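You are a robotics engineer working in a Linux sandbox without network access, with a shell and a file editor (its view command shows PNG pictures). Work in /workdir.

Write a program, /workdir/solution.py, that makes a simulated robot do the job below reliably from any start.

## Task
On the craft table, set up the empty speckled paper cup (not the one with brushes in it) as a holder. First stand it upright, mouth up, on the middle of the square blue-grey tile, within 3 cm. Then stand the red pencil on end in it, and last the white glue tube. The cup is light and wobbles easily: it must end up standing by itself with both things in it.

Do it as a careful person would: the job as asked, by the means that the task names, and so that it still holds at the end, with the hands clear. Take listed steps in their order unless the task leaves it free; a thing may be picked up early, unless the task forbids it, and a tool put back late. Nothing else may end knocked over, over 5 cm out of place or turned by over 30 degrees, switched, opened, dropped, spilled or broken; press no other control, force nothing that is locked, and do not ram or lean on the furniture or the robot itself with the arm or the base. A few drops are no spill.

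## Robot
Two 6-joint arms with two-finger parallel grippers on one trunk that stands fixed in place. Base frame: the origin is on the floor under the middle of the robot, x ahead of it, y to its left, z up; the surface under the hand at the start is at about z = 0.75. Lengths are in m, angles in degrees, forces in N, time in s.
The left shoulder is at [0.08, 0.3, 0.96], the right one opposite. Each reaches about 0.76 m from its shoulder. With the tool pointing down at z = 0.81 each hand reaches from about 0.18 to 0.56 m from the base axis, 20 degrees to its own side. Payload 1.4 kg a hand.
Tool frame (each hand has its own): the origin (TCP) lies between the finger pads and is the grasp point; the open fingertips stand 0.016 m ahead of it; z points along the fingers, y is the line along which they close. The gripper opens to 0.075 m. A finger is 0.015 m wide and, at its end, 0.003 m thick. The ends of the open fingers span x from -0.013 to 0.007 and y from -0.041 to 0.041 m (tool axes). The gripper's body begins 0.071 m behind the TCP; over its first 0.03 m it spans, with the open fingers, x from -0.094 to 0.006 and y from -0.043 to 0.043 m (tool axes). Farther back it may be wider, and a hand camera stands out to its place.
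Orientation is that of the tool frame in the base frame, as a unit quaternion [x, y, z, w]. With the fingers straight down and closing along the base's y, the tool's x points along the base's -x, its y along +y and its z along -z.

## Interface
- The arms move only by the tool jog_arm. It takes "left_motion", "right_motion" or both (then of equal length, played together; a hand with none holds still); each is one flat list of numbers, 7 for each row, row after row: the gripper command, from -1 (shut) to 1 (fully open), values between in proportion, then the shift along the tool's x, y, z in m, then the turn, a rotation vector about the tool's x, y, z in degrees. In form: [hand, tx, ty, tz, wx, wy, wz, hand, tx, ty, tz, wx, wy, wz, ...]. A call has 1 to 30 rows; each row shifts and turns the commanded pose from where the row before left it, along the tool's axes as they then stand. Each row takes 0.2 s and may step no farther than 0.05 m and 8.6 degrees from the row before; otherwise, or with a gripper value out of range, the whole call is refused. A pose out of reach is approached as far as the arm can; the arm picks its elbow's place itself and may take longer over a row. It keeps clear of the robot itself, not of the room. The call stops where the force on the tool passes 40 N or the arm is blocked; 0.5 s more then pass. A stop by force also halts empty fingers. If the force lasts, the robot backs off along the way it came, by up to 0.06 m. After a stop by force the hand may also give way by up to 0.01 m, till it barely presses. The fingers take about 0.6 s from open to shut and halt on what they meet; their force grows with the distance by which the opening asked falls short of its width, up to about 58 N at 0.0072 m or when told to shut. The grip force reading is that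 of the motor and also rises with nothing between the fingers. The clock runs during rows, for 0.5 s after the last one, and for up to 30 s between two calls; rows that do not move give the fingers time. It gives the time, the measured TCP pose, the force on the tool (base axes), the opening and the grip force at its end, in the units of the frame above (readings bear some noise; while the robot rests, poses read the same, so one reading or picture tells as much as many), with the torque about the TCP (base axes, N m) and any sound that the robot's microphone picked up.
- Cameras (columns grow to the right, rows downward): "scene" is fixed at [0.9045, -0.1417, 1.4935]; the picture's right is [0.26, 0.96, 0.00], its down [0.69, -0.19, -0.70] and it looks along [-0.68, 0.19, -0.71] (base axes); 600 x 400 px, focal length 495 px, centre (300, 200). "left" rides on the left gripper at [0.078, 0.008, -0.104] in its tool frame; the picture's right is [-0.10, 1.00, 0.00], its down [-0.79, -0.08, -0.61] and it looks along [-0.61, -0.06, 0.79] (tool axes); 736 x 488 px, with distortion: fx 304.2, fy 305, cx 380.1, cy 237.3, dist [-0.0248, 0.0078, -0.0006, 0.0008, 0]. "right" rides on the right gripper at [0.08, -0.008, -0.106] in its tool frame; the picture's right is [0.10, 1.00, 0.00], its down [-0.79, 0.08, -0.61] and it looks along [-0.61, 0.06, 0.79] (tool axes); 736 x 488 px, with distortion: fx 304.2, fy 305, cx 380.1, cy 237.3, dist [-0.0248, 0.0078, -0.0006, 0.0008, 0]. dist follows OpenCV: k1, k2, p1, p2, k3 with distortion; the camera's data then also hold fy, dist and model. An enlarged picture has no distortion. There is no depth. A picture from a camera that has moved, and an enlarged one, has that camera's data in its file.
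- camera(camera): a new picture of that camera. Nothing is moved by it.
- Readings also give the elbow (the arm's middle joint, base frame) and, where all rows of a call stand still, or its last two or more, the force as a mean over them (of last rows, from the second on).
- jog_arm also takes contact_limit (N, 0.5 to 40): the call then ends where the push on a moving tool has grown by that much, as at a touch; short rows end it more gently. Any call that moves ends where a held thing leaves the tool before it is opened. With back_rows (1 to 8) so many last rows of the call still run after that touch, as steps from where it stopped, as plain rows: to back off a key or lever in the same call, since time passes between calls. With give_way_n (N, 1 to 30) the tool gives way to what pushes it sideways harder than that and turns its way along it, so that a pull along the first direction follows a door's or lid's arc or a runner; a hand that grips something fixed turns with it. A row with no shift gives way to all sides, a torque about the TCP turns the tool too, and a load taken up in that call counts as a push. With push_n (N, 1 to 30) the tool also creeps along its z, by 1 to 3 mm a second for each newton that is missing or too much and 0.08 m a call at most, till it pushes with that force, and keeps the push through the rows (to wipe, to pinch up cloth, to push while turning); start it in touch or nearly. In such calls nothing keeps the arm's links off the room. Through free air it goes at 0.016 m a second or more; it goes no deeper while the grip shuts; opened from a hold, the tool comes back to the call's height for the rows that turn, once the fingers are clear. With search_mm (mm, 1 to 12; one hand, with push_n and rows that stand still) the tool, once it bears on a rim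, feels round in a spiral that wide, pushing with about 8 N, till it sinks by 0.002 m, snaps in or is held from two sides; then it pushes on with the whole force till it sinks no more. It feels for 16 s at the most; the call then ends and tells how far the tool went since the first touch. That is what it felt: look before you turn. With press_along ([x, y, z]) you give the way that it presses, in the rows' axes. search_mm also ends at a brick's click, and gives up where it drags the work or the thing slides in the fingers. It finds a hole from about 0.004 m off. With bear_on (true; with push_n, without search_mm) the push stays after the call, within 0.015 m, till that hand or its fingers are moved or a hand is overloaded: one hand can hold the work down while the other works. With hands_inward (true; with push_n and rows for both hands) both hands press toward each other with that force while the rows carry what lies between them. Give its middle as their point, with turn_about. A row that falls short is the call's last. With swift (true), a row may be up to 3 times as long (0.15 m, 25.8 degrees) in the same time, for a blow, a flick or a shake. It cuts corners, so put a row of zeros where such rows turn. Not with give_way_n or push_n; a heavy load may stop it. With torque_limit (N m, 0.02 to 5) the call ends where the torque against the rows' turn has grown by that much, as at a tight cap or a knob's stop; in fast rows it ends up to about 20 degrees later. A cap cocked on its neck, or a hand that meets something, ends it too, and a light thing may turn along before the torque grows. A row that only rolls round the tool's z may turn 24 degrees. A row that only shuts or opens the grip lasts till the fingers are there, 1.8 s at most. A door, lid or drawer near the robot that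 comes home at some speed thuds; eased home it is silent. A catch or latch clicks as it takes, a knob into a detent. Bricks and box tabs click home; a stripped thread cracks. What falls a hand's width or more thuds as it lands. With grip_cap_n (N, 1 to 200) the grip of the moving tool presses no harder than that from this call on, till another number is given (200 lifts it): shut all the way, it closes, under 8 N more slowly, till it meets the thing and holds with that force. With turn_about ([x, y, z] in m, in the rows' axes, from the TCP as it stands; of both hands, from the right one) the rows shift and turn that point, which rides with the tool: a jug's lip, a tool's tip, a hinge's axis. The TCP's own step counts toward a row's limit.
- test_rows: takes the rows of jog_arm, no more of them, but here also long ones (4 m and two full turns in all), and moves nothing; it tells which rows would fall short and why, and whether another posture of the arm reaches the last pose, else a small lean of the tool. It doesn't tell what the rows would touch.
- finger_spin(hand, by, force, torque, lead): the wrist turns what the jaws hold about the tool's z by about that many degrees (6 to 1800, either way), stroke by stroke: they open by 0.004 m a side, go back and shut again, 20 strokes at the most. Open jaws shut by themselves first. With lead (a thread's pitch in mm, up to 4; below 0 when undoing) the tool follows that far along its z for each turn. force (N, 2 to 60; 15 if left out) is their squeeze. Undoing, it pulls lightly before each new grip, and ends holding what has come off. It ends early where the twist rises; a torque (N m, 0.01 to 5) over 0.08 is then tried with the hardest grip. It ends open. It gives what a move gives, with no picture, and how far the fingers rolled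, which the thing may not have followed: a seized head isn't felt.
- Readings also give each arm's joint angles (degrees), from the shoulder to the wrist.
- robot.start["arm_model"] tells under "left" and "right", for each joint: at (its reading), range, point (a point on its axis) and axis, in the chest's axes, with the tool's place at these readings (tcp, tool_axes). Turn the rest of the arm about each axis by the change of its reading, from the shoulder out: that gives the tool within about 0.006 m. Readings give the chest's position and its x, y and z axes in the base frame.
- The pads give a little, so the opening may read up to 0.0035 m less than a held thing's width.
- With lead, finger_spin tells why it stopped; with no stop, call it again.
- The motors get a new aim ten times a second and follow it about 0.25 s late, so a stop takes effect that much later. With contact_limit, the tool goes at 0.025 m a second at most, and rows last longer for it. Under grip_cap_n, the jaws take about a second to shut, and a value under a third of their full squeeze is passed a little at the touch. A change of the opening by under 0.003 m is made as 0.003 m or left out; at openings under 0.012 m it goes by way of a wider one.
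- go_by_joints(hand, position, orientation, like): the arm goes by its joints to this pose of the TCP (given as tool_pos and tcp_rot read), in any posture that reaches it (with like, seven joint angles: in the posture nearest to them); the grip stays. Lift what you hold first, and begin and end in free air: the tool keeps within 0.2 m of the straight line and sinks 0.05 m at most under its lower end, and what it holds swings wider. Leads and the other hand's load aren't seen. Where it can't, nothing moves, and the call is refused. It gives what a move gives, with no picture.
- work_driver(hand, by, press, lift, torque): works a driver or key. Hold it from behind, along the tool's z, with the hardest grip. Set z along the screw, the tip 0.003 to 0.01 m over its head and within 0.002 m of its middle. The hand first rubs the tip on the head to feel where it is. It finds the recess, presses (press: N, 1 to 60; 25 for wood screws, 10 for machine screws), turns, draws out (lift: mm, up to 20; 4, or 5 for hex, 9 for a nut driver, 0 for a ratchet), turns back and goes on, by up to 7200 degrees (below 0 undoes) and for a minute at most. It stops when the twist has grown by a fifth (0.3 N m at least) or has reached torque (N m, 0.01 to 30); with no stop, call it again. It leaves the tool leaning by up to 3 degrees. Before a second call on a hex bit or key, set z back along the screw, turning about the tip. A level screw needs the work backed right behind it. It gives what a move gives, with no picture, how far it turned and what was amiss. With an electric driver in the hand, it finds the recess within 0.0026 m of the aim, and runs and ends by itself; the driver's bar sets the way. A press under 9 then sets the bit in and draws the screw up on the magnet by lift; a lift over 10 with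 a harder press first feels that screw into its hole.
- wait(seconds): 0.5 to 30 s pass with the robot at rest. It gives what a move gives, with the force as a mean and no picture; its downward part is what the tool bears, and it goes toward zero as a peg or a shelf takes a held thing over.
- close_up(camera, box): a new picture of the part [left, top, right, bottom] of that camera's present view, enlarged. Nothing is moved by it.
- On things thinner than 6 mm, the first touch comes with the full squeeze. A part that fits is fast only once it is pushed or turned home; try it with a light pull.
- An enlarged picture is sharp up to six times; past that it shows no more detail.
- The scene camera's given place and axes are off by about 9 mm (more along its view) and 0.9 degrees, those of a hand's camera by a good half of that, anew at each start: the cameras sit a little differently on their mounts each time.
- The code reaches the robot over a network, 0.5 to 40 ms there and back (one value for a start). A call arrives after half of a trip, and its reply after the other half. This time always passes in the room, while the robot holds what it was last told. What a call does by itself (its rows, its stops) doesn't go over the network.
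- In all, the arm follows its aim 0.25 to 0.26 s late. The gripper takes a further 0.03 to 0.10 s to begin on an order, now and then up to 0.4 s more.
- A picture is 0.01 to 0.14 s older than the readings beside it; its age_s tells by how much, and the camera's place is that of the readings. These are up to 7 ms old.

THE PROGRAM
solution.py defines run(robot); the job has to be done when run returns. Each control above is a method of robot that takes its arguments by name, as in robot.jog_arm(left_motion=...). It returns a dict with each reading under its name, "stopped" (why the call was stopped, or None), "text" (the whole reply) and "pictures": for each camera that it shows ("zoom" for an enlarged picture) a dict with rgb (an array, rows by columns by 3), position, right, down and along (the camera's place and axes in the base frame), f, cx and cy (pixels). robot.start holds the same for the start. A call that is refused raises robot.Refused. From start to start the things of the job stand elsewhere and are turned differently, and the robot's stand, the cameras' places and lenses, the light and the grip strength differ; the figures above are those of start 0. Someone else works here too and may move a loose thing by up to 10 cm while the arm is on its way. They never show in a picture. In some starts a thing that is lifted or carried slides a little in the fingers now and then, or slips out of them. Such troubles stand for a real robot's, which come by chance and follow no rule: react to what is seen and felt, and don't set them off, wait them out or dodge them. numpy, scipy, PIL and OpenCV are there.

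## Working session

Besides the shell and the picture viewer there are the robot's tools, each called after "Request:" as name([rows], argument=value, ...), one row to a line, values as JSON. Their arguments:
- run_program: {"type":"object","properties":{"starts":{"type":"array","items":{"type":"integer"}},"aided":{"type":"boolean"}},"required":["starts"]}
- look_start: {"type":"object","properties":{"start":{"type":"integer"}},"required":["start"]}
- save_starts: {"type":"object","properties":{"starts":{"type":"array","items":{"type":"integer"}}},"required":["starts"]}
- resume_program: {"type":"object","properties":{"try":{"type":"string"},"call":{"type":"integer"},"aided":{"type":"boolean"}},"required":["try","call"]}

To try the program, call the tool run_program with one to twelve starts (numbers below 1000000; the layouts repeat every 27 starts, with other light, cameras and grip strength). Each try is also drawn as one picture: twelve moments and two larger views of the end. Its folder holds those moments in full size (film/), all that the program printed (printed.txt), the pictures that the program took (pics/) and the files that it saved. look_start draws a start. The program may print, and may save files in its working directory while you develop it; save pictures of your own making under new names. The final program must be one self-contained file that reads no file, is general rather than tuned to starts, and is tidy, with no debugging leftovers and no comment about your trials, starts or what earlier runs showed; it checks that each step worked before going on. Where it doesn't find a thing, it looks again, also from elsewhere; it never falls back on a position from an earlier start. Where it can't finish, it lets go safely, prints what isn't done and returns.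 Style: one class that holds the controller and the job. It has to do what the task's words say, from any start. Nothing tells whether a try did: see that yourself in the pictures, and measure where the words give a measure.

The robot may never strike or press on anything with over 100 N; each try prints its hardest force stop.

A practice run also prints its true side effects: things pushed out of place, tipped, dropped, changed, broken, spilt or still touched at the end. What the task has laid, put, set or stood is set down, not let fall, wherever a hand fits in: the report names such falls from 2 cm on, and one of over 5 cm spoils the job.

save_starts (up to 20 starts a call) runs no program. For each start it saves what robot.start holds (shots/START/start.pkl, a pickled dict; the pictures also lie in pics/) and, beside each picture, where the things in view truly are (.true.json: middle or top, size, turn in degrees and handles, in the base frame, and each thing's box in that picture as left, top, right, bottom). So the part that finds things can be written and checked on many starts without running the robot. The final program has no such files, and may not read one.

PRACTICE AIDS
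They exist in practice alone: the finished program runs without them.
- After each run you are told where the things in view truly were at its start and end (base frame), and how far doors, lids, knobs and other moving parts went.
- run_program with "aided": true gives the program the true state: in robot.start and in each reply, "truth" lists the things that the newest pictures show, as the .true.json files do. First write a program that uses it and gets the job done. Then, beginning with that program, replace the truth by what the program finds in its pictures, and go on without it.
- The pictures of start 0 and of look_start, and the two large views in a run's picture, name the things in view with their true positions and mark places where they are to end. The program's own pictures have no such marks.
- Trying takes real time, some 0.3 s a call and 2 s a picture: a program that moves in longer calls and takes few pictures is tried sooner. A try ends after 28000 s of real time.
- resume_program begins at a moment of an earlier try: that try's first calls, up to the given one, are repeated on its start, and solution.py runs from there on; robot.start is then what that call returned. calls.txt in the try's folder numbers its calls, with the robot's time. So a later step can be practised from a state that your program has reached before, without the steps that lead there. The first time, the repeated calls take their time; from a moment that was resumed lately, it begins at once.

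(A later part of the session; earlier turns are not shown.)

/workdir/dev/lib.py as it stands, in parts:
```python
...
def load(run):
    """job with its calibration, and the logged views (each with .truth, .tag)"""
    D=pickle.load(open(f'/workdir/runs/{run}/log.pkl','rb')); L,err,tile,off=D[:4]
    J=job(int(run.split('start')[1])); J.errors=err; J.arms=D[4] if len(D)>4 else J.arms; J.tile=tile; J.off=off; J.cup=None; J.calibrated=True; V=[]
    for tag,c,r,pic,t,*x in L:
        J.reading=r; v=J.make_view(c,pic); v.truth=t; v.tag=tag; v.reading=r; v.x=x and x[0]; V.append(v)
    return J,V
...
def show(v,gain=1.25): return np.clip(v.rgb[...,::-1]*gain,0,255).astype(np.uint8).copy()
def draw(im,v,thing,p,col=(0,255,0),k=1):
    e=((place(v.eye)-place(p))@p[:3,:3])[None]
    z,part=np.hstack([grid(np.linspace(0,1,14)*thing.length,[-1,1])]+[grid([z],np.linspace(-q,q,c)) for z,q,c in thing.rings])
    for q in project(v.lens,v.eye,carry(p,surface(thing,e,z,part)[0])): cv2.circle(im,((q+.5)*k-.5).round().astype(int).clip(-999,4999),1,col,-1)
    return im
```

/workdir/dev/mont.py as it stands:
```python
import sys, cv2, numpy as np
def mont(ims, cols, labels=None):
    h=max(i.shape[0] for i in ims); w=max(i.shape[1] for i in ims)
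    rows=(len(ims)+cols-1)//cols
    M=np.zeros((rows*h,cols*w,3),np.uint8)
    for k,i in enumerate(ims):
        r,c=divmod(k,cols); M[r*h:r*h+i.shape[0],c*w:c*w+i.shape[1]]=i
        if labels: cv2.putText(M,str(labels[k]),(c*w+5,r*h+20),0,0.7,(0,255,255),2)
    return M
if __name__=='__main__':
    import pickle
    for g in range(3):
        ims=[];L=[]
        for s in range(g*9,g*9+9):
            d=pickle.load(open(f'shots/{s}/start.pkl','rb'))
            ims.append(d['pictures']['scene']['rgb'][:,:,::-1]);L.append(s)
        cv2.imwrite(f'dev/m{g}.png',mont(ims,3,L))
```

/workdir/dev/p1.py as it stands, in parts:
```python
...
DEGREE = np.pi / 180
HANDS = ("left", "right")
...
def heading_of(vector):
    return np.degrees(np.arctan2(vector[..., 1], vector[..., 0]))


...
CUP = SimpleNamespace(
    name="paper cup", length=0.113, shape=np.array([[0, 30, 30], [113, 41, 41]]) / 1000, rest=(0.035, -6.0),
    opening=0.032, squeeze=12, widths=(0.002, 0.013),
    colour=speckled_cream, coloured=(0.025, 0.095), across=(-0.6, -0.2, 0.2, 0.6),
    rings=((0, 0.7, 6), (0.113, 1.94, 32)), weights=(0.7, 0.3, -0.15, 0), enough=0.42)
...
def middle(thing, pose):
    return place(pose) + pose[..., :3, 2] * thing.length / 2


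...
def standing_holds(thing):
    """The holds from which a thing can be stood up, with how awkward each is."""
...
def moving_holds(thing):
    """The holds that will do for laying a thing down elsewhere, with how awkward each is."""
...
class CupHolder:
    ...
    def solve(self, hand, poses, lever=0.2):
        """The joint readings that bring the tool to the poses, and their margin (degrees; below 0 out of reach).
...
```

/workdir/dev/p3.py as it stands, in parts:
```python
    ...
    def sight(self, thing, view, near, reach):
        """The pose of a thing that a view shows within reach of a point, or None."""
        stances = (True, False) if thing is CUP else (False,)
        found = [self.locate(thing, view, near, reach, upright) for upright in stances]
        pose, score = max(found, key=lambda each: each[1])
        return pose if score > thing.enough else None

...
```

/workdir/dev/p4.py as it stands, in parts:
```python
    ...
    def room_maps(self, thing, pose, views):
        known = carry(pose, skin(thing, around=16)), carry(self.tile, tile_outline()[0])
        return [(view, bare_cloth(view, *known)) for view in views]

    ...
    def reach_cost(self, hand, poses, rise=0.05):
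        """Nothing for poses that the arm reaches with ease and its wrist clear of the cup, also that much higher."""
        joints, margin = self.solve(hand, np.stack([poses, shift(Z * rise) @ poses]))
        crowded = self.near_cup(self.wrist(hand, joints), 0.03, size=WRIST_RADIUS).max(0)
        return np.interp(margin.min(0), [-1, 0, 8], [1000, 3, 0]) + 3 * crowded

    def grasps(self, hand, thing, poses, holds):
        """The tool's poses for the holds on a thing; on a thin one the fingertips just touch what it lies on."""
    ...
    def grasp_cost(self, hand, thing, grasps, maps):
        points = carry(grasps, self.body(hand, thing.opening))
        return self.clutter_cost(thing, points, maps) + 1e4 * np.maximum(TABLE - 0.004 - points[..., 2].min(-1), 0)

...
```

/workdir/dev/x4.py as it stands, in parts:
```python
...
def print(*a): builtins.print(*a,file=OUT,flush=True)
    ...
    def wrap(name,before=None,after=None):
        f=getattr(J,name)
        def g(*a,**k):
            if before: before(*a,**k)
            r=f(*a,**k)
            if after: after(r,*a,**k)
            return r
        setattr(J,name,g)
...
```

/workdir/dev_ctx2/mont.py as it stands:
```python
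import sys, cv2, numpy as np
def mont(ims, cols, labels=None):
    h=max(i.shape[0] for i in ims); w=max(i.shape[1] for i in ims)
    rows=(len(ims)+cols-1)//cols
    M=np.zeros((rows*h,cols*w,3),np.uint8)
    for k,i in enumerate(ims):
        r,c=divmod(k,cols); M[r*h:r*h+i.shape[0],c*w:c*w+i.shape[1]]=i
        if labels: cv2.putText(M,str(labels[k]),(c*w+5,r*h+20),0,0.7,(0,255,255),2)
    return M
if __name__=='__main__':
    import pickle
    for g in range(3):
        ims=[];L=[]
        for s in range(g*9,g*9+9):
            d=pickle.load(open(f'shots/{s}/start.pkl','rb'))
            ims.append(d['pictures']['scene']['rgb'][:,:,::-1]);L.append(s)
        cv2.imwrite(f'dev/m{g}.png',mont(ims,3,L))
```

```bash
cd /workdir; cat dev/p2.py dev/p3.py dev/tail.py
```

```text
    # ------------------------------------------------------------ moving

    def jog(self, hand, poses, **options):
        """Send the hand through poses, which are given as the motors read them. Tells whether it got through."""
        now, rows = self.as_read(hand), []
        for pose in poses:
            step, now = np.linalg.inv(now) @ pose, pose
            rows.append(np.r_[2 * self.opening[hand] / OPEN - 1, place(step), rotation_vector(step) / DEGREE])
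        for first in range(0, len(rows), 30):
            motion = {hand + "_motion": np.ravel(rows[first:first + 30]).tolist()}
            self.reading = self.robot.jog_arm(**motion, **options)
            lag = place(poses[:first + 30][-1]) - place(self.as_read(hand))
            if self.reading["stopped"] or np.linalg.norm(lag) > 0.03:
                return False
        return True

    def held_up(self, hand):
        return RuntimeError(f"the {hand} arm did not get where it was sent ({self.reading['stopped'] or 'it lags'})")

    def line(self, hand, goal, speed):
        """Poses of the tool, as the motors read it, on a straight and gently eased way to a goal."""
        start, (end, margin) = self.joints(hand), self.solve(hand, goal)
        if margin < 0:
            raise RuntimeError(f"the {hand} arm cannot reach the pose it needs")
        first, last = self.as_read(hand, np.array([start, end]))
        length = np.linalg.norm(place(last) - place(first))
        swing = max(np.abs(end - start).max(), np.linalg.norm(rotation_vector(last @ np.linalg.inv(first))))
        rows = int(np.ceil(1.6 * max(length / (0.2 * speed), swing / (5 * DEGREE), 0.6)))
        part = (1 - np.cos(np.pi * np.arange(1, rows + 1) / rows))[:, None] / 2
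        poses = self.as_read(hand, start + part * (end - start))
        poses[:, :3, 3] = place(first) + part * (place(last) - place(first))
        return poses

    def miss(self, hand, goal):
        return np.linalg.norm(place(self.tool(hand)) - place(goal))

    def move(self, hand, goal, speed=0.12, within=0.01):
        """Go straight to a pose, and make up for the arm's lag till it is within the given distance."""
        for _ in range(3):
            if not self.jog(hand, self.line(hand, goal, speed)):
                raise self.held_up(hand)
            if self.miss(hand, goal) < within:
                break

    def lack_of_height(self, hand, poses):
        """How far each pose would have to rise for the hand and its load to pass over all that stands on the table."""
        points = carry(poses, self.body(hand))
        if self.held and self.held.hand == hand:
            load = carry(poses @ np.linalg.inv(self.held.grip), skin(self.held.thing))
            points = np.concatenate([points, load - Z * 0.03], -2)
        safe = SAFE_HEIGHT
        if self.cup is not None:
            distance = np.linalg.norm((points - place(self.cup))[..., :2], axis=-1)
            safe = np.interp(distance, [0.09, 0.12], [safe + (0.07 if self.inside else 0.005), safe])
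        return np.maximum((safe - points[..., 2]).max(-1), 0)

    def high_way(self, hand, end, speed):
        """Poses of the tool, as the motors read it, on an eased way to a posture: up, across and down."""
        way = np.linspace(self.joints(hand), end, 16)
        for _ in range(2):
            poses = self.tool(hand, way)
            lack = ndimage.maximum_filter1d(self.lack_of_height(hand, poses), 3)
            way = self.solve(hand, shift(Z * lack[:, None]) @ poses, lever=0.04)[0]
        way = np.vstack([self.joints(hand), way, end])
        lengths = np.linalg.norm(np.diff(place(self.as_read(hand, way)), axis=0), axis=1)
        swings = np.abs(np.diff(np.c_[way, way[:, 1:4].sum(1)], axis=0)).max(1)
        rows = np.r_[0, np.cumsum(np.maximum(lengths / (0.2 * speed), swings / (4 * DEGREE)) + 1e-6)]
        count = int(rows[-1]) + 4
        pace = np.minimum(np.minimum(np.arange(1, count + 1) / 2, np.arange(count, 0, -1) / 4), 1)
        ticks = np.cumsum(pace) * rows[-1] / pace.sum()
        return self.as_read(hand, np.transpose([np.interp(ticks, rows, joint) for joint in way.T]))

    def travel(self, hand, goal, speed=0.2):
        """Go to a pose over the top of everything."""
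        end = self.solve(hand, goal)[0]
        for tries_left in (2, 1, 0):
            if self.jog(hand, self.high_way(hand, end, speed)):
                break
            if self.reading["stopped"] or not tries_left:
                raise self.held_up(hand)
        if self.miss(hand, goal) > 0.008:
            self.move(hand, goal)

    def park(self, hand):
        rest = self.tool(hand, self.arms[hand].home) @ about(Y, -15.0) @ shift(-Z * 0.06)
        if self.miss(hand, rest) > 0.02:
            try:
                self.travel(hand, rest)
            except RuntimeError:
                self.draw_in(hand, rest)
                self.travel(hand, rest)

    def draw_in(self, hand, rest):
        """Fold an arm that is held up to its resting posture, by its joints and without swinging it round."""
        joints = self.joints(hand)
        joints[1:4] = self.solve(hand, rest)[0][1:4]
        pose, like = self.as_read(hand, joints), np.zeros(7)
        like[JOINTS] = joints / DEGREE
        self.reading = self.robot.go_by_joints(hand=hand, position=place(pose).tolist(), like=like.tolist(),
                                               orientation=Rotation.from_matrix(pose[:3, :3]).as_quat().tolist())

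    def park_both(self):
        for hand in sorted(HANDS, key=lambda hand: -self.tool(hand)[2, 3]):
            self.park(hand)

    def grip(self, hand, opening, **options):
        self.opening[hand] = opening
        self.jog(hand, [self.as_read(hand)] * 3, **options)

    def settle(self, hand):
        """Wait till the arm has stopped swinging."""
        for _ in range(5):
            before = self.joints(hand)
            self.reading = self.robot.wait(seconds=0.5)
            if np.abs(self.joints(hand) - before).max() < 0.15 * DEGREE:
                break

    # ------------------------------------------------------------ looking

    def make_view(self, camera, picture):
        view = read_picture(picture)
        view.camera = camera
        view.given = frame(picture["position"], [picture[axis] for axis in ("right", "down", "along")])
        covered = view.rgb.max(2) == 0
        if camera in HANDS:
            view.joints = self.joints(camera)
            covered |= gripper_mask(view, self.mount(camera), self.width(camera), 7 if self.calibrated else 24)
        view.hidden = np.where(covered, np.nan, 0).astype(np.float32)
        view.eye = self.eye(view)
        balance(view)
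        add_texture(view)
        return view

    def look(self, camera):
        if camera in HANDS:
            self.settle(camera)
        view = self.make_view(camera, self.robot.camera(camera=camera)["pictures"][camera])
        if camera in HANDS:
            self.views = [view] + self.views[:15]
        return view

    def look_at(self, hand, target, distance, tilt, heading=0.0, roll=0.0):
        """A view of a point from about that far, or from the nearest pose that the arm reaches; None if it cannot."""
        more_tilt, more_distance = grid([0, 8, 16, 24, 32, -8], [0, 0.04, -0.04, 0.08, 0.14])
        poses = pointing(target, self.azimuth(hand, target) + heading, tilt + more_tilt, roll)
        poses = poses @ shift(-Z * (distance + more_distance)[:, None])
        poses = shift(Z * self.lack_of_height(hand, poses)[:, None]) @ poses
        cost = np.abs(more_tilt) / 8 + np.abs(more_distance) / 0.04 + 100 * (self.solve(hand, poses)[1] < 3)
        if cost.min() >= 100:
            return None
        self.travel(hand, poses[cost.argmin()])
        return self.look(hand)

    # ------------------------------------------------------------ calibration

    def sight_tile(self, view, near, reach):
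        """The tile as one view shows it, whatever the camera's errors; None if it is not in it."""
        ticks = np.arange(-reach - 0.1, reach + 0.1, 0.003)
        pose, score = search_tile(view, near[0] + ticks, near[1] + ticks)
        if self.tile is not None:
            pose = pose @ about(Z, 90 * np.round((heading_of(self.tile[:3, 0]) - heading_of(pose[:3, 0])) / 90))
        fit = fit_tile(view, pose, np.repeat([0.02, 0.1], 3), (14, 10, 6, 3, 2) if view.camera in HANDS else (6, 3, 2))
        return fit if score > 0.3 and fit.hits > 45 and fit.share > 0.7 else None

    def find_tile(self):
        """Place the tile roughly: by the scene camera, else by the hands' cameras. Gives the scene camera's edges."""
        fit = self.sight_tile(self.look("scene"), np.mean(SEARCH_PLACES, 0), 0.3)
        sightings = [fit.edges] if fit else []
        for x, y in SEARCH_PLACES:
            if fit:
                break
            hand = HANDS[y < 0]
            view = self.look_at(hand, np.array([x, y, TABLE]), 0.25, 20)
            fit = view and self.sight_tile(view, [x, y], 0.2)
            self.park(hand)
        if not fit:
            raise RuntimeError("the tile is nowhere to be seen")
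        self.tile = level(fit.pose)
        return sightings

    def adjust(self, sightings, tips):
        """Find the errors of the arms and cameras that best explain the tile's edges and the fingertips' pixels.

        Tells how far (pixels) the edges are then off in the worst view.
        """
        spread, guess = np.r_[ARM_SPREAD, ARM_SPREAD, SCENE_SPREAD, 0.05, 0.05, 0.2], self.tile
        open_tips = np.array([finger(OPEN, side)[TIP] for side in (-1, 1)])

        def tile_misses(scaled):
            values = scaled * spread
            self.errors = {"left": values[:15], "right": values[15:30], "scene": values[30:36]}
            self.tile = guess @ shift([*values[36:38], 0]) @ turn(Z * values[38])
            return [edge_misses(edges, self.eye(edges.view), self.tile) for edges in sightings]

        def misses(scaled):
            of_tile = np.concatenate(tile_misses(scaled))
            of_tips = [project(lens, self.mount(hand), open_tips) - pixels for hand, (lens, pixels) in tips.items()]
            return np.r_[of_tile / 2, np.ravel(of_tips) * 2, scaled]

        scaled = least_squares(misses, np.zeros(len(spread))).x
        scaled = least_squares(misses, scaled, loss="soft_l1", f_scale=2).x
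        return max(np.median(np.abs(part)) for part in tile_misses(scaled))

    def calibrate(self):
        """Let both hands look at the tile from several sides, and work out the arms' and cameras' errors."""
        self.tile, self.views = None, []
        self.errors = {name: 0 * values for name, values in self.errors.items()}
        sightings, tips = self.find_tile(), {}
        for hand in HANDS[::-1]:
            self.opening[hand] = OPEN
            views = [self.look_at(hand, place(self.tile), distance, tilt, outward(hand) * heading, outward(hand) * roll)
                     for distance, tilt, heading, roll in CALIBRATION_VIEWS]
            self.park(hand)
            views = [view for view in views if view]
            fits = [fit for fit in (self.sight_tile(view, place(self.tile), 0.08) for view in views) if fit]
            if len(fits) < 3:
                raise RuntimeError(f"the {hand} hand did not see the tile well enough")
            sightings += [fit.edges for fit in fits]
            tips[hand] = views[0].lens, fingertip_pixels(views, self.mount(hand))
        if self.adjust(sightings, tips) > 1.5:
            raise RuntimeError("the views of the tile do not agree")
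        for view in self.views:
            view.eye = self.eye(view)
        self.calibrated = True

    def follow_tile(self):
        """Tells whether the tile has been moved, and takes its new pose if so."""
        view = self.look("scene")
        fit = self.sight_tile(view, place(self.tile), 0.12)
        fit = fit and fit_tile(view, level(fit.pose), np.array([0.02, 0.02, 0, 0, 0, 0.1]))
        moved = bool(fit) and fit.share > 0.7 and np.linalg.norm(place(fit.pose) - place(self.tile)) > 0.01
        if moved:
            self.tile = fit.pose
        return moved

    # ------------------------------------------------------------ finding

    def over_tile(self, points, margin=0.0):
        return np.abs((points - place(self.tile)) @ self.tile[:3, :2]).max(-1) < TILE_SIDE / 2 + margin

    def resting(self, thing, upright, values):
        """Poses of a thing on the table or the tile, from rows of x, y and heading."""
        x, y, heading = values.T
        poses = shift(np.c_[x, y, 0 * x + TABLE]) if upright else lying(thing, x, y, heading)
        return shift(Z * TILE_THICK * self.over_tile(middle(thing, poses))[:, None]) @ poses

    def locate(self, thing, view, near, reach, upright, shown=0.95):
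        """The best pose for a thing that rests within reach of a point, and its likeness."""
        ticks = np.arange(-reach, reach, 0.004)
        cells = np.transpose(grid(near[0] + ticks, near[1] + ticks, [0]))
        farthest = (2 if thing is CUP else 1.3) * (view.eye[2, 3] - TABLE)
        cells = cells[np.linalg.norm((cells - place(view.eye))[:, :2], axis=1) < farthest]
        if not len(cells):
            return self.resting(thing, upright, np.array([[near[0], near[1], 0]]))[0], 0.0
        colour = blur(thing.colour(view), 560 * radius(thing, 0.05)) + view.hidden
        promise = sample(colour, pixels_of(view, middle(thing, self.resting(thing, upright, cells))))
        cells = cells[np.argsort(-promise)[:5000 if upright else 1500]]
        headings = [0] if upright else np.arange(0, 180, 4) if thing is PENCIL else np.arange(0, 360, 8)

        def cost(sigma):
            score = likeness(view, thing, shown, sigma)
            return lambda values: -score(self.resting(thing, upright, values))

        sharp, seeds = cost(0.8), (cells[:, None] + np.outer(headings, Z)).reshape(-1, 3)
        best, least = minimise(sharp, fittest(cost(2.0), seeds, 300), [0.003, 0.003, 3], keep=60)
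        for flip in () if upright else (0, 180):
            seeds = best + Z * flip + np.outer(np.arange(-0.04, 0.04, 0.002), about(Z, best[2])[:3, 0])
            best, least = min((best, least), minimise(sharp, seeds, [0.002, 0.002, 2]), key=lambda found: found[1])
        return self.resting(thing, upright, best[None])[0], -least

    def locate_from_side(self, pose, view):
        """The best pose for the standing cup near a given one, and its likeness; the camera's height may be off."""

        def cost(sigma):
            score = likeness(view, CUP, 0.5, sigma)
            return lambda offsets: 0.02 * (offsets[:, 2] / 0.008) ** 2 - score(shift(offsets) @ pose)

        ticks = np.arange(-0.021, 0.022, 0.003)
        seeds = fittest(cost(2.0), np.transpose(grid(ticks, ticks, np.arange(-0.01, 0.011, 0.002))), 300)
        best, least = minimise(cost(0.8), seeds, [0.002, 0.002, 0.0015], keep=60)
        return shift(best) @ pose, -least

    def sight(self, thing, view, near, reach):
        """The pose of a thing that a view shows within reach of a point, or None."""
        stances = (True, False) if thing is CUP else (False,)
        found = [self.locate(thing, view, near, reach, upright) for upright in stances]
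        pose, score = max(found, key=lambda each: each[1])
        return pose if score > thing.enough else None

    def places_to_look(self, thing, near):
        """Where a thing is expected, where the latest views showed it, then all over the table."""
        if near is not None:
            yield near
        for view in self.views:
            pose = self.sight(thing, view, place(view.eye), 0.45)
            if pose is not None:
                yield middle(thing, pose)
                break
        yield from (np.array([x, y, TABLE]) for x, y in SEARCH_PLACES)

    def hands_for(self, thing, point):
        """Both hands, the one on the point's side first; the cup is rather taken with the left."""
        return HANDS if point[1] > (-0.1 if thing is CUP else self.tile[1, 3]) else HANDS[::-1]

    def find(self, thing, near=None):
        """The pose of a thing, and two views from nearby that agree on it."""
        for target in self.places_to_look(thing, near):
            views = []
            for _ in range(4):
                hand = self.hands_for(thing, target)[0]
                self.park(other(hand))
                self.opening[hand] = NARROW
                roll = 55 * outward(hand) * (-1) ** len(views)
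                view = self.look_at(hand, target, 0.21 - 0.02 * len(views), 20 if thing is CUP else 8, 0, roll)
                pose = view and self.sight(thing, view, target, 0.35)
                if pose is None:
                    break
                agrees = np.linalg.norm(middle(thing, pose) - target) < (0.015 if views else 0.06)
                views, target = views + [view] if agrees else [], middle(thing, pose)
                if len(views) == 2:
                    return pose, views
        raise RuntimeError(f"the {thing.name} is nowhere to be seen")

    def find_again(self, thing, pose, view):
        """A thing's pose from a view that may show only a part of it; it has to be about where it was."""
        if is_upright(pose):
            found, score = self.locate_from_side(pose, view)
        else:
            found, score = self.locate(thing, view, middle(thing, pose), 0.02, False, shown=0.5)
        if thing is PENCIL and found[:3, 2] @ pose[:3, 2] < 0:
            found = found @ end_for_end(thing)
        moved = np.linalg.norm(middle(thing, found) - middle(thing, pose))
        if score < 0.75 * thing.enough or moved > 0.016 or found[:3, 2] @ pose[:3, 2] < 0.98:
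            raise RuntimeError(f"the {thing.name} is no longer where it was")
        return found

    def measure_grip(self, views):
        """See how the held thing sits in the fingers now. Tells how far its ends have moved."""
        thing, tool, in_tool = self.held.thing, self.tool(self.held.hand), np.linalg.inv(self.held.grip)
        # Its shift and turn at the pads, and its slide along its own axis.
        spread = np.array([0.004, 0.004, 0.004, 0.05, 0.25, 0.05, 0.01 if thing is CUP else 0.04])

        def poses(values):
            return tool @ shift(PAD) @ nudge(values[:, :6]) @ shift(-PAD) @ in_tool @ shift(Z * values[:, 6:])

        def cost(sigma):
            scores = [likeness(view, thing, 0.25 if thing is PENCIL else 0.45, sigma) for view in views if view]
            return lambda values: (0.03 * np.log1p((values / spread) ** 2).sum(1)
                                   - np.mean([score(poses(values)) for score in scores], 0))

        swings, slides = np.arange(-0.9, 0.91, 0.03), np.linspace(-2.5, 2.5, 41) * spread[6]
        seeds = fittest(cost(2.5), np.transpose(grid([0], [-0.004, 0, 0.004], [0], [0], swings, [0], slides)), 200)
        best = minimise(cost(0.8), seeds, [0.002, 0.002, 0.002, 0.02, 0.02, 0.02, 0.003], keep=50, rounds=11)[0]
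        now = poses(best[None])[0]
        self.held.grip = np.linalg.inv(now) @ tool
        return np.linalg.norm(ends(thing, now) - ends(thing, tool @ in_tool), axis=1).max()

    def look_into_cup(self, views):
        """See where the cup is and what stands in it, from the views of it and one more from the other hand."""
        hand = other(views[0].camera)
        self.park(other(hand))
        self.opening[hand] = NARROW
        extra = self.look_at(hand, place(self.cup) + Z * 0.1, 0.16, 12, 0, 70 * outward(hand))
        sighted = []
        for view in filter(None, views + [extra]):
            pose, score = self.locate(CUP, view, place(self.cup), 0.015, True, shown=0.7)
            if score > 0.85 * CUP.enough:
                sighted.append((view, pose))
        if not sighted:
            raise RuntimeError("the paper cup is no longer where it was")
        self.cup = shift(np.mean([place(pose) for _, pose in sighted], 0))
        expected, self.inside = self.inside, {}
        for thing in (PENCIL, TUBE):
            if thing.name in self.handled:
                pose, score = self.locate_inside(thing, sighted)
                if score > (0.42 if thing.name in expected else 0.5):
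                    self.inside[thing.name] = thing, self.cup @ pose

    def locate_inside(self, thing, sighted):
        """The best pose for a thing in the cup, in the cup's frame, and its likeness; sighted: (view, cup's pose)."""

        def poses(values):
            """From rows of: where it meets the floor, where it passes the rim, its twist, whether it is upside down."""
            foot, rim = (xy / np.maximum(np.linalg.norm(xy, axis=1, keepdims=True) / most, 1)
                         for xy, most in ((values[:, :2], 0.026), (values[:, 2:4], 0.039)))
            axis = unit(np.c_[rim - foot, np.full(len(values), CUP.length - CUP_FLOOR)])
            lean = turn(unit(np.cross(Z, axis)) * np.arccos(axis[:, 2:]))
            flip = np.where(values[:, 5, None, None] > 0, end_for_end(thing), np.eye(4))
            return shift(np.c_[foot, np.full(len(values), CUP_FLOOR)]) @ lean @ about(Z, values[:, 4]) @ flip

        def cost(sigma):
            scores = [(likeness(view, thing, 0.5, sigma, cup), cup) for view, cup in sighted]
            return lambda values: -np.sort([score(cup @ poses(values)) for score, cup in scores], 0)[-2:].mean(0)

        foot, rim = np.arange(-0.024, 0.025, 0.008), np.arange(-0.039, 0.04, 0.006)
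        twists, flips = ([0], [0]) if thing is PENCIL else ([0, 60, 120], [0, 1])
        seeds = np.transpose(grid(foot, foot, rim, rim, twists, flips))
        seeds = seeds[(np.hypot(seeds[:, 0], seeds[:, 1]) < 0.028) & (np.hypot(seeds[:, 2], seeds[:, 3]) < 0.042)]
        best, least = minimise(cost(0.8), fittest(cost(2.5), seeds, 300), [0.004, 0.004, 0.003, 0.003, 20, 0], keep=50)
        return poses(best[None])[0], -least


def run(robot):
    CupHolder(robot).work()
```

```bash
cd /workdir; cat dev/x4.py dev/lib.py; ls runs | tail -20; cat runs/022_start0/out.txt; echo; cat runs/022_start2/out.txt; echo; cat runs/022_start1/out.txt
```

```text
import pickle,builtins,time,traceback
OUT=open('out.txt','w')
def print(*a): builtins.print(*a,file=OUT,flush=True)
np.set_printoptions(precision=1,suppress=True,linewidth=190)
def run(robot):
    J=CupHolder(robot); LOG=[]; T={}; S=SimpleNamespace(tag='cal',off=np.zeros(3),n=0); TR=open('trace.txt','w'); NAMES=('paper cup','pencil','glue tube')
    def tr(n,T=T): return f"{n[:3]} {(np.array(T[n]['centre'])*1e3).round().astype(int)} y{T[n]['yaw']:.0f} t{T[n]['tilt']}" if n in T else ''
    def camera(camera):
        r=robot.camera(camera=camera); t={t['name']:t for t in r.get('truth',[])}; T.update(t); S.n+=1
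        LOG.append((S.tag,camera,{k:v for k,v in J.reading.items() if k not in('truth','pictures')},r['pictures'][camera],t,dict(held=J.held and (J.held.hand,J.held.thing.name,J.held.grip),cup=J.cup,inside={k:v[1] for k,v in J.inside.items()})))
        return r
    def jog_arm(**k):
        r=robot.jog_arm(**k); h='left' if 'left_motion' in k else 'right'; t={t['name']:t for t in r.get('truth',[])}; T.update(t); S.n+=1
        builtins.print(S.n,len(LOG),S.tag.split()[0],r['t'],h[0],len(k[h+'_motion'])//7,(place(J.tool(h,np.radians(r[h+'_joint angles'])[JOINTS]))*1e3).round().astype(int),r[h+'_width'],r[h+'_ft_force'],*[tr(n,t) for n in NAMES],r['stopped'] or '',r.get('sound') or '',file=TR,flush=True)
        return r
    def wait(seconds):
        r=robot.wait(seconds=seconds); S.n+=1
        builtins.print(S.n,len(LOG),'wait',r['t'],*[np.subtract(r[h+'_joint angles'],J.reading[h+'_joint angles'])[JOINTS] for h in HANDS],r['left_ft_force'],file=TR,flush=True)
        return r
    J.robot=SimpleNamespace(wait=wait,jog_arm=jog_arm,camera=camera,Refused=robot.Refused)
    def err(thing,p): return ((middle(thing,p)-S.off-T[thing.name]['centre'])*1e3).round().astype(int) if thing.name in T else ''
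    def wrap(name,before=None,after=None):
        f=getattr(J,name)
        def g(*a,**k):
            if before: before(*a,**k)
            r=f(*a,**k)
            if after: after(r,*a,**k)
            return r
        setattr(J,name,g)
    def tag(x): S.tag=x
    G=globals(); mini=G['minimise']
    def minimise_(*a,**k): S.min=mini(*a,**k); return S.min
    G['minimise']=minimise_; S.loc=[]; S.ins=[]
    wrap('adjust',None,lambda r,*a:setattr(S,'fit',r))
    wrap('locate',None,lambda r,*a,**k:S.loc.append(r[1]))
    wrap('locate_inside',None,lambda r,t,v:S.ins.append((t,*r)))
    def cal(r):
        if 'work tile' in T: S.off=(place(J.tile)-T['work tile']['top'])*[1,1,0]
        print('cal',round(S.fit,2),S.off*1e3)
    wrap('calibrate',None,cal)
    wrap('find',lambda t,n=None:tag('find '+t.name),lambda r,t,n=None:print(len(LOG),'found',t.name[:3],f'{max(S.loc[-2 if t is CUP else -1:]):.2f}',(middle(t,r[0])*1e3).round().astype(int),err(t,r[0]),'LYING' if t is CUP and not is_upright(r[0]) else ''))
    def take(t,p): tag('pre '+t.name); print(' plan',p.hand[0],round(p.cost,1),(place(p.hold)*1e3).round(),(p.hold[:3,2]*100).round(),*(((middle(t,p.spot)*1e3).round(),heading_of(p.spot[:3,2]).round()) if p.spot is not None else ()))
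    wrap('take',take,lambda r,t,p:(tag('held '+t.name),print(' took',J.reading[p.hand+'_width'],err(t,J.tool(p.hand)@np.linalg.inv(J.held.grip)))))
    wrap('find_again',None,lambda r,t,p,v:print(' again',t.name[:3],f'{S.loc[-1]:.2f}',((middle(t,r)-middle(t,p))*1e3).round()))
    wrap('measure_grip',None,lambda r,v:print(' ',len(LOG),'grip',f'{-S.min[1]:.2f}',(S.min[0]*[1e3,1e3,1e3,57,57,57,1e3]).round(),err(J.held.thing,J.tool(J.held.hand)@np.linalg.inv(J.held.grip))))
    wrap('is_clear',None,lambda r,*a:print(' low' if r else ' HIGH'))
    wrap('plan_entry',None,lambda r:setattr(S,'entry',S.min))
    wrap('stand_in_cup',None,lambda r,t:print(' entry',(S.entry[0]*[1e3,1e3,1e3,1,1,1]).round(),round(S.entry[1],1),tr(t.name)))
    wrap('look_into_cup',lambda v:(tag('stock'),S.ins.clear()),lambda r,v:print(' ',len(LOG),'in',*[f"{t.name[:3]} {s:.2f} {err(t,J.cup@p) if t.name in J.inside else ''}" for t,p,s in S.ins],'cup',((place(J.cup)-place(J.tile))*1e3).round()))
    wrap('follow_tile',None,lambda r:r and print(' TILE MOVED',place(J.tile)*1e3))
    if 'fault' in G: fault(J,T,S,wrap,tr)
    try: J.work()
    except Exception as e: print(traceback.format_exc())
    print(*[tr(n) for n in NAMES])
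    pickle.dump((LOG,J.errors,J.tile,S.off,J.arms),open('log.pkl','wb'))
import sys,pickle,time,types,glob,os; sys.path.insert(0,'/workdir/dev')
from mont import mont
m=types.ModuleType('m'); exec(compile(''.join(open(f).read() for f in sorted(glob.glob('/workdir/dev/p[0-9].py'))),'all','exec'),m.__dict__); globals().update({k:v for k,v in m.__dict__.items() if k[:2]!='__'})
np.set_printoptions(precision=1,suppress=True,linewidth=190)
def job(s): return CupHolder(SimpleNamespace(start=pickle.load(open(f'/workdir/shots/{s%27 if s>39 else s}/start.pkl','rb'))))
def load(run):
    """job with its calibration, and the logged views (each with .truth, .tag)"""
    D=pickle.load(open(f'/workdir/runs/{run}/log.pkl','rb')); L,err,tile,off=D[:4]
    J=job(int(run.split('start')[1])); J.errors=err; J.arms=D[4] if len(D)>4 else J.arms; J.tile=tile; J.off=off; J.cup=None; J.calibrated=True; V=[]
    for tag,c,r,pic,t,*x in L:
        J.reading=r; v=J.make_view(c,pic); v.truth=t; v.tag=tag; v.reading=r; v.x=x and x[0]; V.append(v)
    return J,V
def true(J,thing,v):
    t=v.truth[thing.name]; c=np.array(t['centre'])+J.off
    if thing is CUP: return shift([c[0],c[1],TABLE if c[2]<.809 else TABLE+.006])
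    p=lying(thing,c[0],c[1],t['yaw']+(0 if thing is PENCIL else 90))
    return p@shift(Z*.002) if thing is TUBE else p
def show(v,gain=1.25): return np.clip(v.rgb[...,::-1]*gain,0,255).astype(np.uint8).copy()
def draw(im,v,thing,p,col=(0,255,0),k=1):
    e=((place(v.eye)-place(p))@p[:3,:3])[None]
    z,part=np.hstack([grid(np.linspace(0,1,14)*thing.length,[-1,1])]+[grid([z],np.linspace(-q,q,c)) for z,q,c in thing.rings])
    for q in project(v.lens,v.eye,carry(p,surface(thing,e,z,part)[0])): cv2.circle(im,((q+.5)*k-.5).round().astype(int).clip(-999,4999),1,col,-1)
    return im
016_start67
016_start71
016_start80
017_start118
017_start119
017_start120
017_start122
017_start123
017_start126
017_start127
017_start128
017_start129
017_start131
018_start127
019_start127
020_start120
021_start120
022_start0
022_start1
022_start2
cal 1.35 [-5.8  3.6  0. ]
12 found pap 0.57 [553  27 806] [7 5 0] 
 plan l 0.1 [  0.  38. 108.] [ 77.  -7. -64.]
 again pap 0.37 [0. 8. 2.]
 again pap 0.37 [ 0.  0. -0.]
 took 0.0061 [ 9 12  1]
 low
Trouble: the left arm cannot reach the pose it needs.
18 found pap 0.55 [560  29 806] [8 6 0] 
 plan l 0.2 [  0.  38. 108.] [ 77.  -7. -64.]
 again pap 0.35 [0. 7. 2.]
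 again pap 0.35 [-0. -1.  0.]
 took 0.0054 [ 5 11  2]
 low
  24 grip 0.45 [-0.  2.  1.  1. -1. -1. -3.] [5 5 3]
27 found pap 0.58 [304  76 812] [4 0 0] 
29 found pen 0.91 [501 148 754] [-2  7  0] 
 plan l 4.9 [-11.   0.  84.] [97.  0. 26.] [521. 188. 754.] 46.0
 again pen 0.91 [1. 2. 0.]
 again pen 0.89 [1. 0. 0.]
 took 0.0065 [ 2 14  1]
 low
33 found pen 0.92 [527 179 754] [1 1 0] 
 plan l 1.0 [-11.   0. 140.] [ 98.   0. -21.]
 again pen 0.92 [-1.  2.  0.]
 again pen 0.92 [-0.  1.  0.]
 took 0.0058 [ 0  3 -1]
  38 grip 0.74 [  1.  -1.  -5.  -0.  -0.   0. -13.] [8 6 0]
  40 grip 0.77 [ 1. -3. -2. -1. -1.  1. -1.] [7 7 0]
 again pap 0.92 [-1.  2. -3.]
 entry [ 2. -2.  0.  1. 63. -0.] 0.0 pen [323  48 847] y-34 t94
43 found pap 0.56 [303  76 812] [3 0 0] 
  44 in pen 0.83 [ 5 -2  2] cup [  4. -13.  -0.]
48 found glu 0.55 [ 385 -148  756] [ 0 -5  0] 
 plan r 12.1 [-11.   0.  45.] [97.  0. 26.] [ 325. -148.  756.] 54.0
 again glu 0.66 [-0.  0.  0.]
 again glu 0.65 [-2.  1.  0.]
 took 0.0202 [-2 -4  1]
 low
52 found glu 0.59 [ 325 -147  756] [-2 -5  0] 
 plan r 2.0 [-10.   0.  92.] [ 93.   0. -37.]
 again glu 0.67 [-1.  1.  0.]
 again glu 0.74 [-1.  0.  0.]
 took 0.0162 [-3 -3  0]
  57 grip 0.42 [-1. -0.  1.  0.  5.  0.  0.] [ 0 -3  4]
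 again pap 0.74 [ 3.  1. -1.]
 entry [-14.  -6.   8. -18.  51.   2.] 1.9 glu [318  83 815] y-57 t20
60 found pap 0.54 [304  76 812] [4 0 0] 
  61 in pen 0.91 [ 3 -1  1] glu 0.60 [ 8 -5  5] cup [  4. -13.  -0.]
Done: the cup stands on the tile with the pencil and the glue tube in it.
pap [306  72 812] y-98 t0 pen [334  67 845] y21 t107 glu [318  83 815] y-57 t20

cal 0.94 [ 2.1 -0.1  0. ]
12 found pap 0.68 [601  21 806] [-3  3  0] 
 plan l 0.2 [  0.  38. 108.] [ 77.  -7. -64.]
Trouble: the paper cup is no longer where it was.
19 found pap 0.73 [627 108 806] [-4  3  0] 
 plan l 0.0 [  0.  38. 108.] [ 77.  -7. -64.]
 again pap 0.38 [ 1.  2. -3.]
 again pap 0.38 [ 1. -1.  0.]
 took 0.0062 [-2  2 -1]
 low
Trouble: the left arm cannot reach the pose it needs.
25 found pap 0.72 [641 103 806] [-5  3  0] 
 plan l 0.0 [  0.  38. 108.] [ 77.  -7. -64.]
 again pap 0.38 [ 1.  1. -3.]
 again pap 0.38 [ 0.  1. -1.]
 took 0.006 [-6  3 -3]
 low
  31 grip 0.63 [ -1.  -1.   1.   0. -15.  -1.  -2.] [-1 -2 -1]
34 found pap 0.66 [358 -24 812] [-1  0  0] 
36 found pen 0.92 [386 129 754] [1 5 0] 
 plan l 2.1 [-11.  -0.  44.] [98.  0. 21.]
 again pen 0.91 [-4. -0.  0.]
 again pen 0.91 [0. 0. 0.]
 took 0.0058 [-1  1  1]
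  41 grip 0.83 [-0.  2.  4. -0. -3.  1.  3.] [ 2 -3  4]
 again pap 0.91 [ 1. -2. -1.]
 entry [ 1. -2. -0. -1. 61. -0.] 0.0 pen [374 -44 845] y-48 t73
44 found pap 0.65 [359 -24 812] [0 0 0] 
  45 in pen 0.83 [ 0 -1  2] cup [ 4. -1. -0.]
48 found glu 0.57 [ 443 -150  756] [ 0 -3  0] 
 plan r 15.5 [-11.   0.  48.] [100.   0.   0.] [ 383. -190.  756.] 43.0
 again glu 0.68 [-2.  4.  0.]
 again glu 0.68 [-0.  0.  0.]
 took 0.02 [-3  2  1]
 low
52 found glu 0.55 [ 384 -194  756] [-4 -5  0] 
 plan r 5.5 [-10.   0.  92.] [ 93.   0. -37.]
 again glu 0.64 [2. 5. 0.]
 again glu 0.66 [-0.  1.  0.]
 took 0.0164 [-3  2  9]
  57 grip 0.44 [ -1.  -2.   1.  -0. -11.   1.  -4.] [ 0 -2  2]
  59 grip 0.52 [ 1.  1. -1.  1. -4.  0.  1.] [ 1 -3  1]
 again pap 0.66 [-3.  3.  3.]
 entry [-16.  -5.  -5. -18.  34.  -3.] 2.8 glu [359 -22 811] y-66 t30
62 found pap 0.65 [358 -24 812] [-1  0  0] 
  63 in pen 0.73 [0 0 1] glu 0.68 [2 2 6] cup [ 3. -0. -0.]
Done: the cup stands on the tile with the pencil and the glue tube in it.
pap [357 -24 812] y-113 t0 pen [373 -45 845] y-52 t74 glu [359 -22 811] y-66 t30

cal 0.62 [2.8 0.3 0. ]
15 found pap 0.71 [602  20 806] [-3  2  0] 
 plan l 0.1 [  0.  38. 108.] [ 77.  -7. -64.]
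 again pap 0.36 [ 1.  1. -1.]
 again pap 0.36 [-0. -1. -1.]
 took 0.0059 [-3  0 -2]
 low
FAULT 2 pap [425 135 786] y-125 t84
Trouble: tipped.
22 found pap 0.73 [424 138 785] [-3  3 -1] LYING
Trouble: the paper cup is where neither hand can take it.
25 found pap 0.73 [425 137 785] [-3  2 -1] LYING
Trouble: the paper cup is where neither hand can take it.
28 found pap 0.72 [425 138 785] [-3  3 -1] LYING
Trouble: the paper cup is where neither hand can take it.
31 found pap 0.73 [425 138 785] [-3  3 -1] LYING
Trouble: the paper cup is where neither hand can take it.
34 found pap 0.72 [426 138 785] [-2  3 -1] LYING
Trouble: the paper cup is where neither hand can take it.
37 found pap 0.72 [424 138 785] [-4  3 -1] LYING
Trouble: the paper cup is where neither hand can take it.
40 found pap 0.72 [425 138 785] [-3  2 -1] LYING
Trouble: the paper cup is where neither hand can take it.
43 found pap 0.73 [424 137 785] [-3  2 -1] LYING
Trouble: the paper cup is where neither hand can take it.
46 found pap 0.72 [424 137 785] [-4  2 -1] LYING
Trouble: the paper cup is where neither hand can take it.
49 found pap 0.72 [425 138 785] [-3  3 -1] LYING
Trouble: the paper cup is where neither hand can take it.
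52 found pap 0.73 [424 138 785] [-3  3 -1] LYING
Trouble: the paper cup is where neither hand can take it.
55 found pap 0.73 [425 138 785] [-3  3 -1] LYING
Trouble: the paper cup is where neither hand can take it.
58 found pap 0.72 [425 137 785] [-3  2 -1] LYING
Trouble: the paper cup is where neither hand can take it.
61 found pap 0.72 [424 138 785] [-4  3 -1] LYING
Not done: standing the paper cup, the pencil, the glue tube.
pap [425 135 786] y-125 t84 pen [391 195 754] y-174 t0 glu [ 441 -147  756] y-86 t86
```

```bash
cd /workdir; cat > dev/t40.py <<'E'
from lib import *
J,V=load('022_start1')
views=V[20:22]; J.views=V[::-1][:16]
v=views[-1]; J.reading=v.reading
pose=J.sight(CUP,v,np.array([.425,.138,.78]),.1)
print(middle(CUP,pose)*1e3,heading_of(pose[:3,2]))
J.cup=pose
maps=J.room_maps(CUP,pose,views)
for hand in HANDS:
    for name,(holds,a) in (('stand',standing_holds(CUP)),('move',moving_holds(CUP))):
        g=J.grasps(hand,CUP,pose,holds)
        j,mar=J.solve(hand,g)
        print(hand,name,'grasp',J.grasp_cost(hand,CUP,g,maps),'reach',J.reach_cost(hand,g),'margin',mar)
        print((j/DEGREE).round())
    print(J.arms[hand].limits/DEGREE)
cv2.imwrite('dev/m0.png',draw(show(v),v,CUP,pose))
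E
python dev/t40.py
```

```text
[424.4 137.9 785. ] 141.98451402853863
left stand grasp [8.9 7.4 9.8 7.  5.9 6.7] reach [1000. 1000. 1000. 1000. 1000. 1000.] margin [-1. -1. -1. -1. -1. -1.]
[[-10.  27. 146.  -2.  51. 114.]
 [ -8.  25. 142.   8.  56. 114.]
 [-12.  30. 149. -11.  46. 114.]
 [-10.  31. 133.   7.  54. 114.]
 [ -8.  30. 129.  15.  60. 114.]
 [-12.  34. 135.  -1.  48. 114.]]
left move grasp [1.6 3.8 6.  1.7 3.2 4.8] reach [1000. 1000. 1000. 1000. 1000. 1000.] margin [-1. -1. -1. -1. -1. -1.]
[[ -1.  28. 123.  38.  71. 114.]
 [ -3.  26. 131.  27.  66. 114.]
 [ -6.  25. 137.  16.  60. 114.]
 [ -2.  33. 112.  42.  79. 114.]
 [ -4.  30. 119.  32.  72. 114.]
 [ -7.  30. 125.  22.  65. 114.]]
[[-144.  -84.   28.  -84.    6. -114.]
 [ 169.  114.  171.   84.  174.  114.]]
right stand grasp [8.9 7.4 9.8 7.  5.9 6.7] reach [1000. 1000. 1000. 1000. 1000. 1000.] margin [-1. -1. -1. -1. -1. -1.]
[[ 69.  80.  28.  84. 123. -73.]
 [ 67.  79.  28.  76. 116. -78.]
 [ 71.  82.  28.  84. 131. -70.]
 [ 67.  78.  28.  84. 122. -71.]
 [ 66.  76.  28.  84. 114. -72.]
 [ 69.  80.  28.  84. 129. -69.]]
right move grasp [1.6 3.8 6.  1.7 3.2 4.8] reach [1000. 1000. 1000. 1000. 1000. 1000.] margin [-1. -1. -1. -1. -1. -1.]
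[[ 59.  75.  28.  78.  89. -85.]
 [ 62.  76.  28.  77.  99. -82.]
 [ 65.  78.  28.  77. 109. -80.]
 [ 58.  72.  28.  84.  87. -80.]
 [ 61.  73.  28.  84.  98. -77.]
 [ 64.  75.  28.  84. 108. -74.]]
[[-144.  -84.   28.  -84.    6. -114.]
 [ 169.  114.  171.   84.  174.  114.]]
```

View /workdir/dev/m0.png

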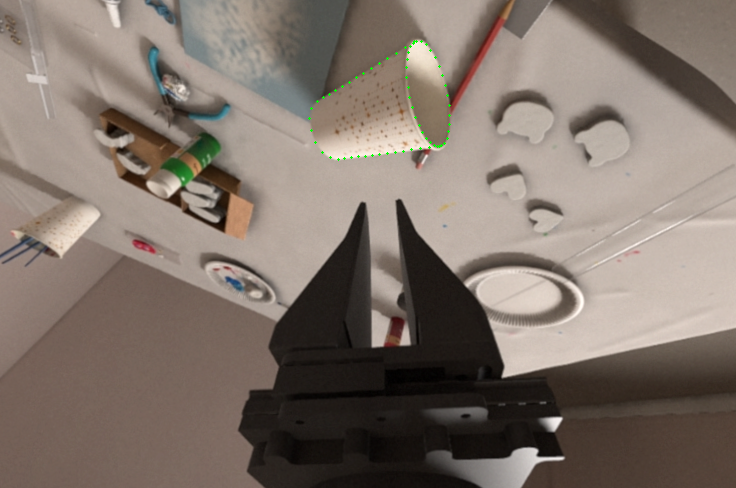

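```bash
cd /workdir; sed -i 's/J.robot=SimpleNamespace(wait=wait,/J.robot=SimpleNamespace(go_by_joints=robot.go_by_joints,wait=wait,/' dev/x4.py; python - <<'E'
import re
s=open('/workdir/dev/x4.py').read()
s=s.replace("    wrap('locate_inside'","    wrap('locate_from_side',None,lambda r,*a,**k:S.loc.append(r[1]))\n    wrap('locate_inside'")
open('/workdir/dev/x4.py','w').write(s)
E
cat dev/p[0-9].py dev/x4.py > solution.py; python -c "import ast;ast.parse(open('solution.py').read())"; grep -c fault solution.py
```

```text
2
```

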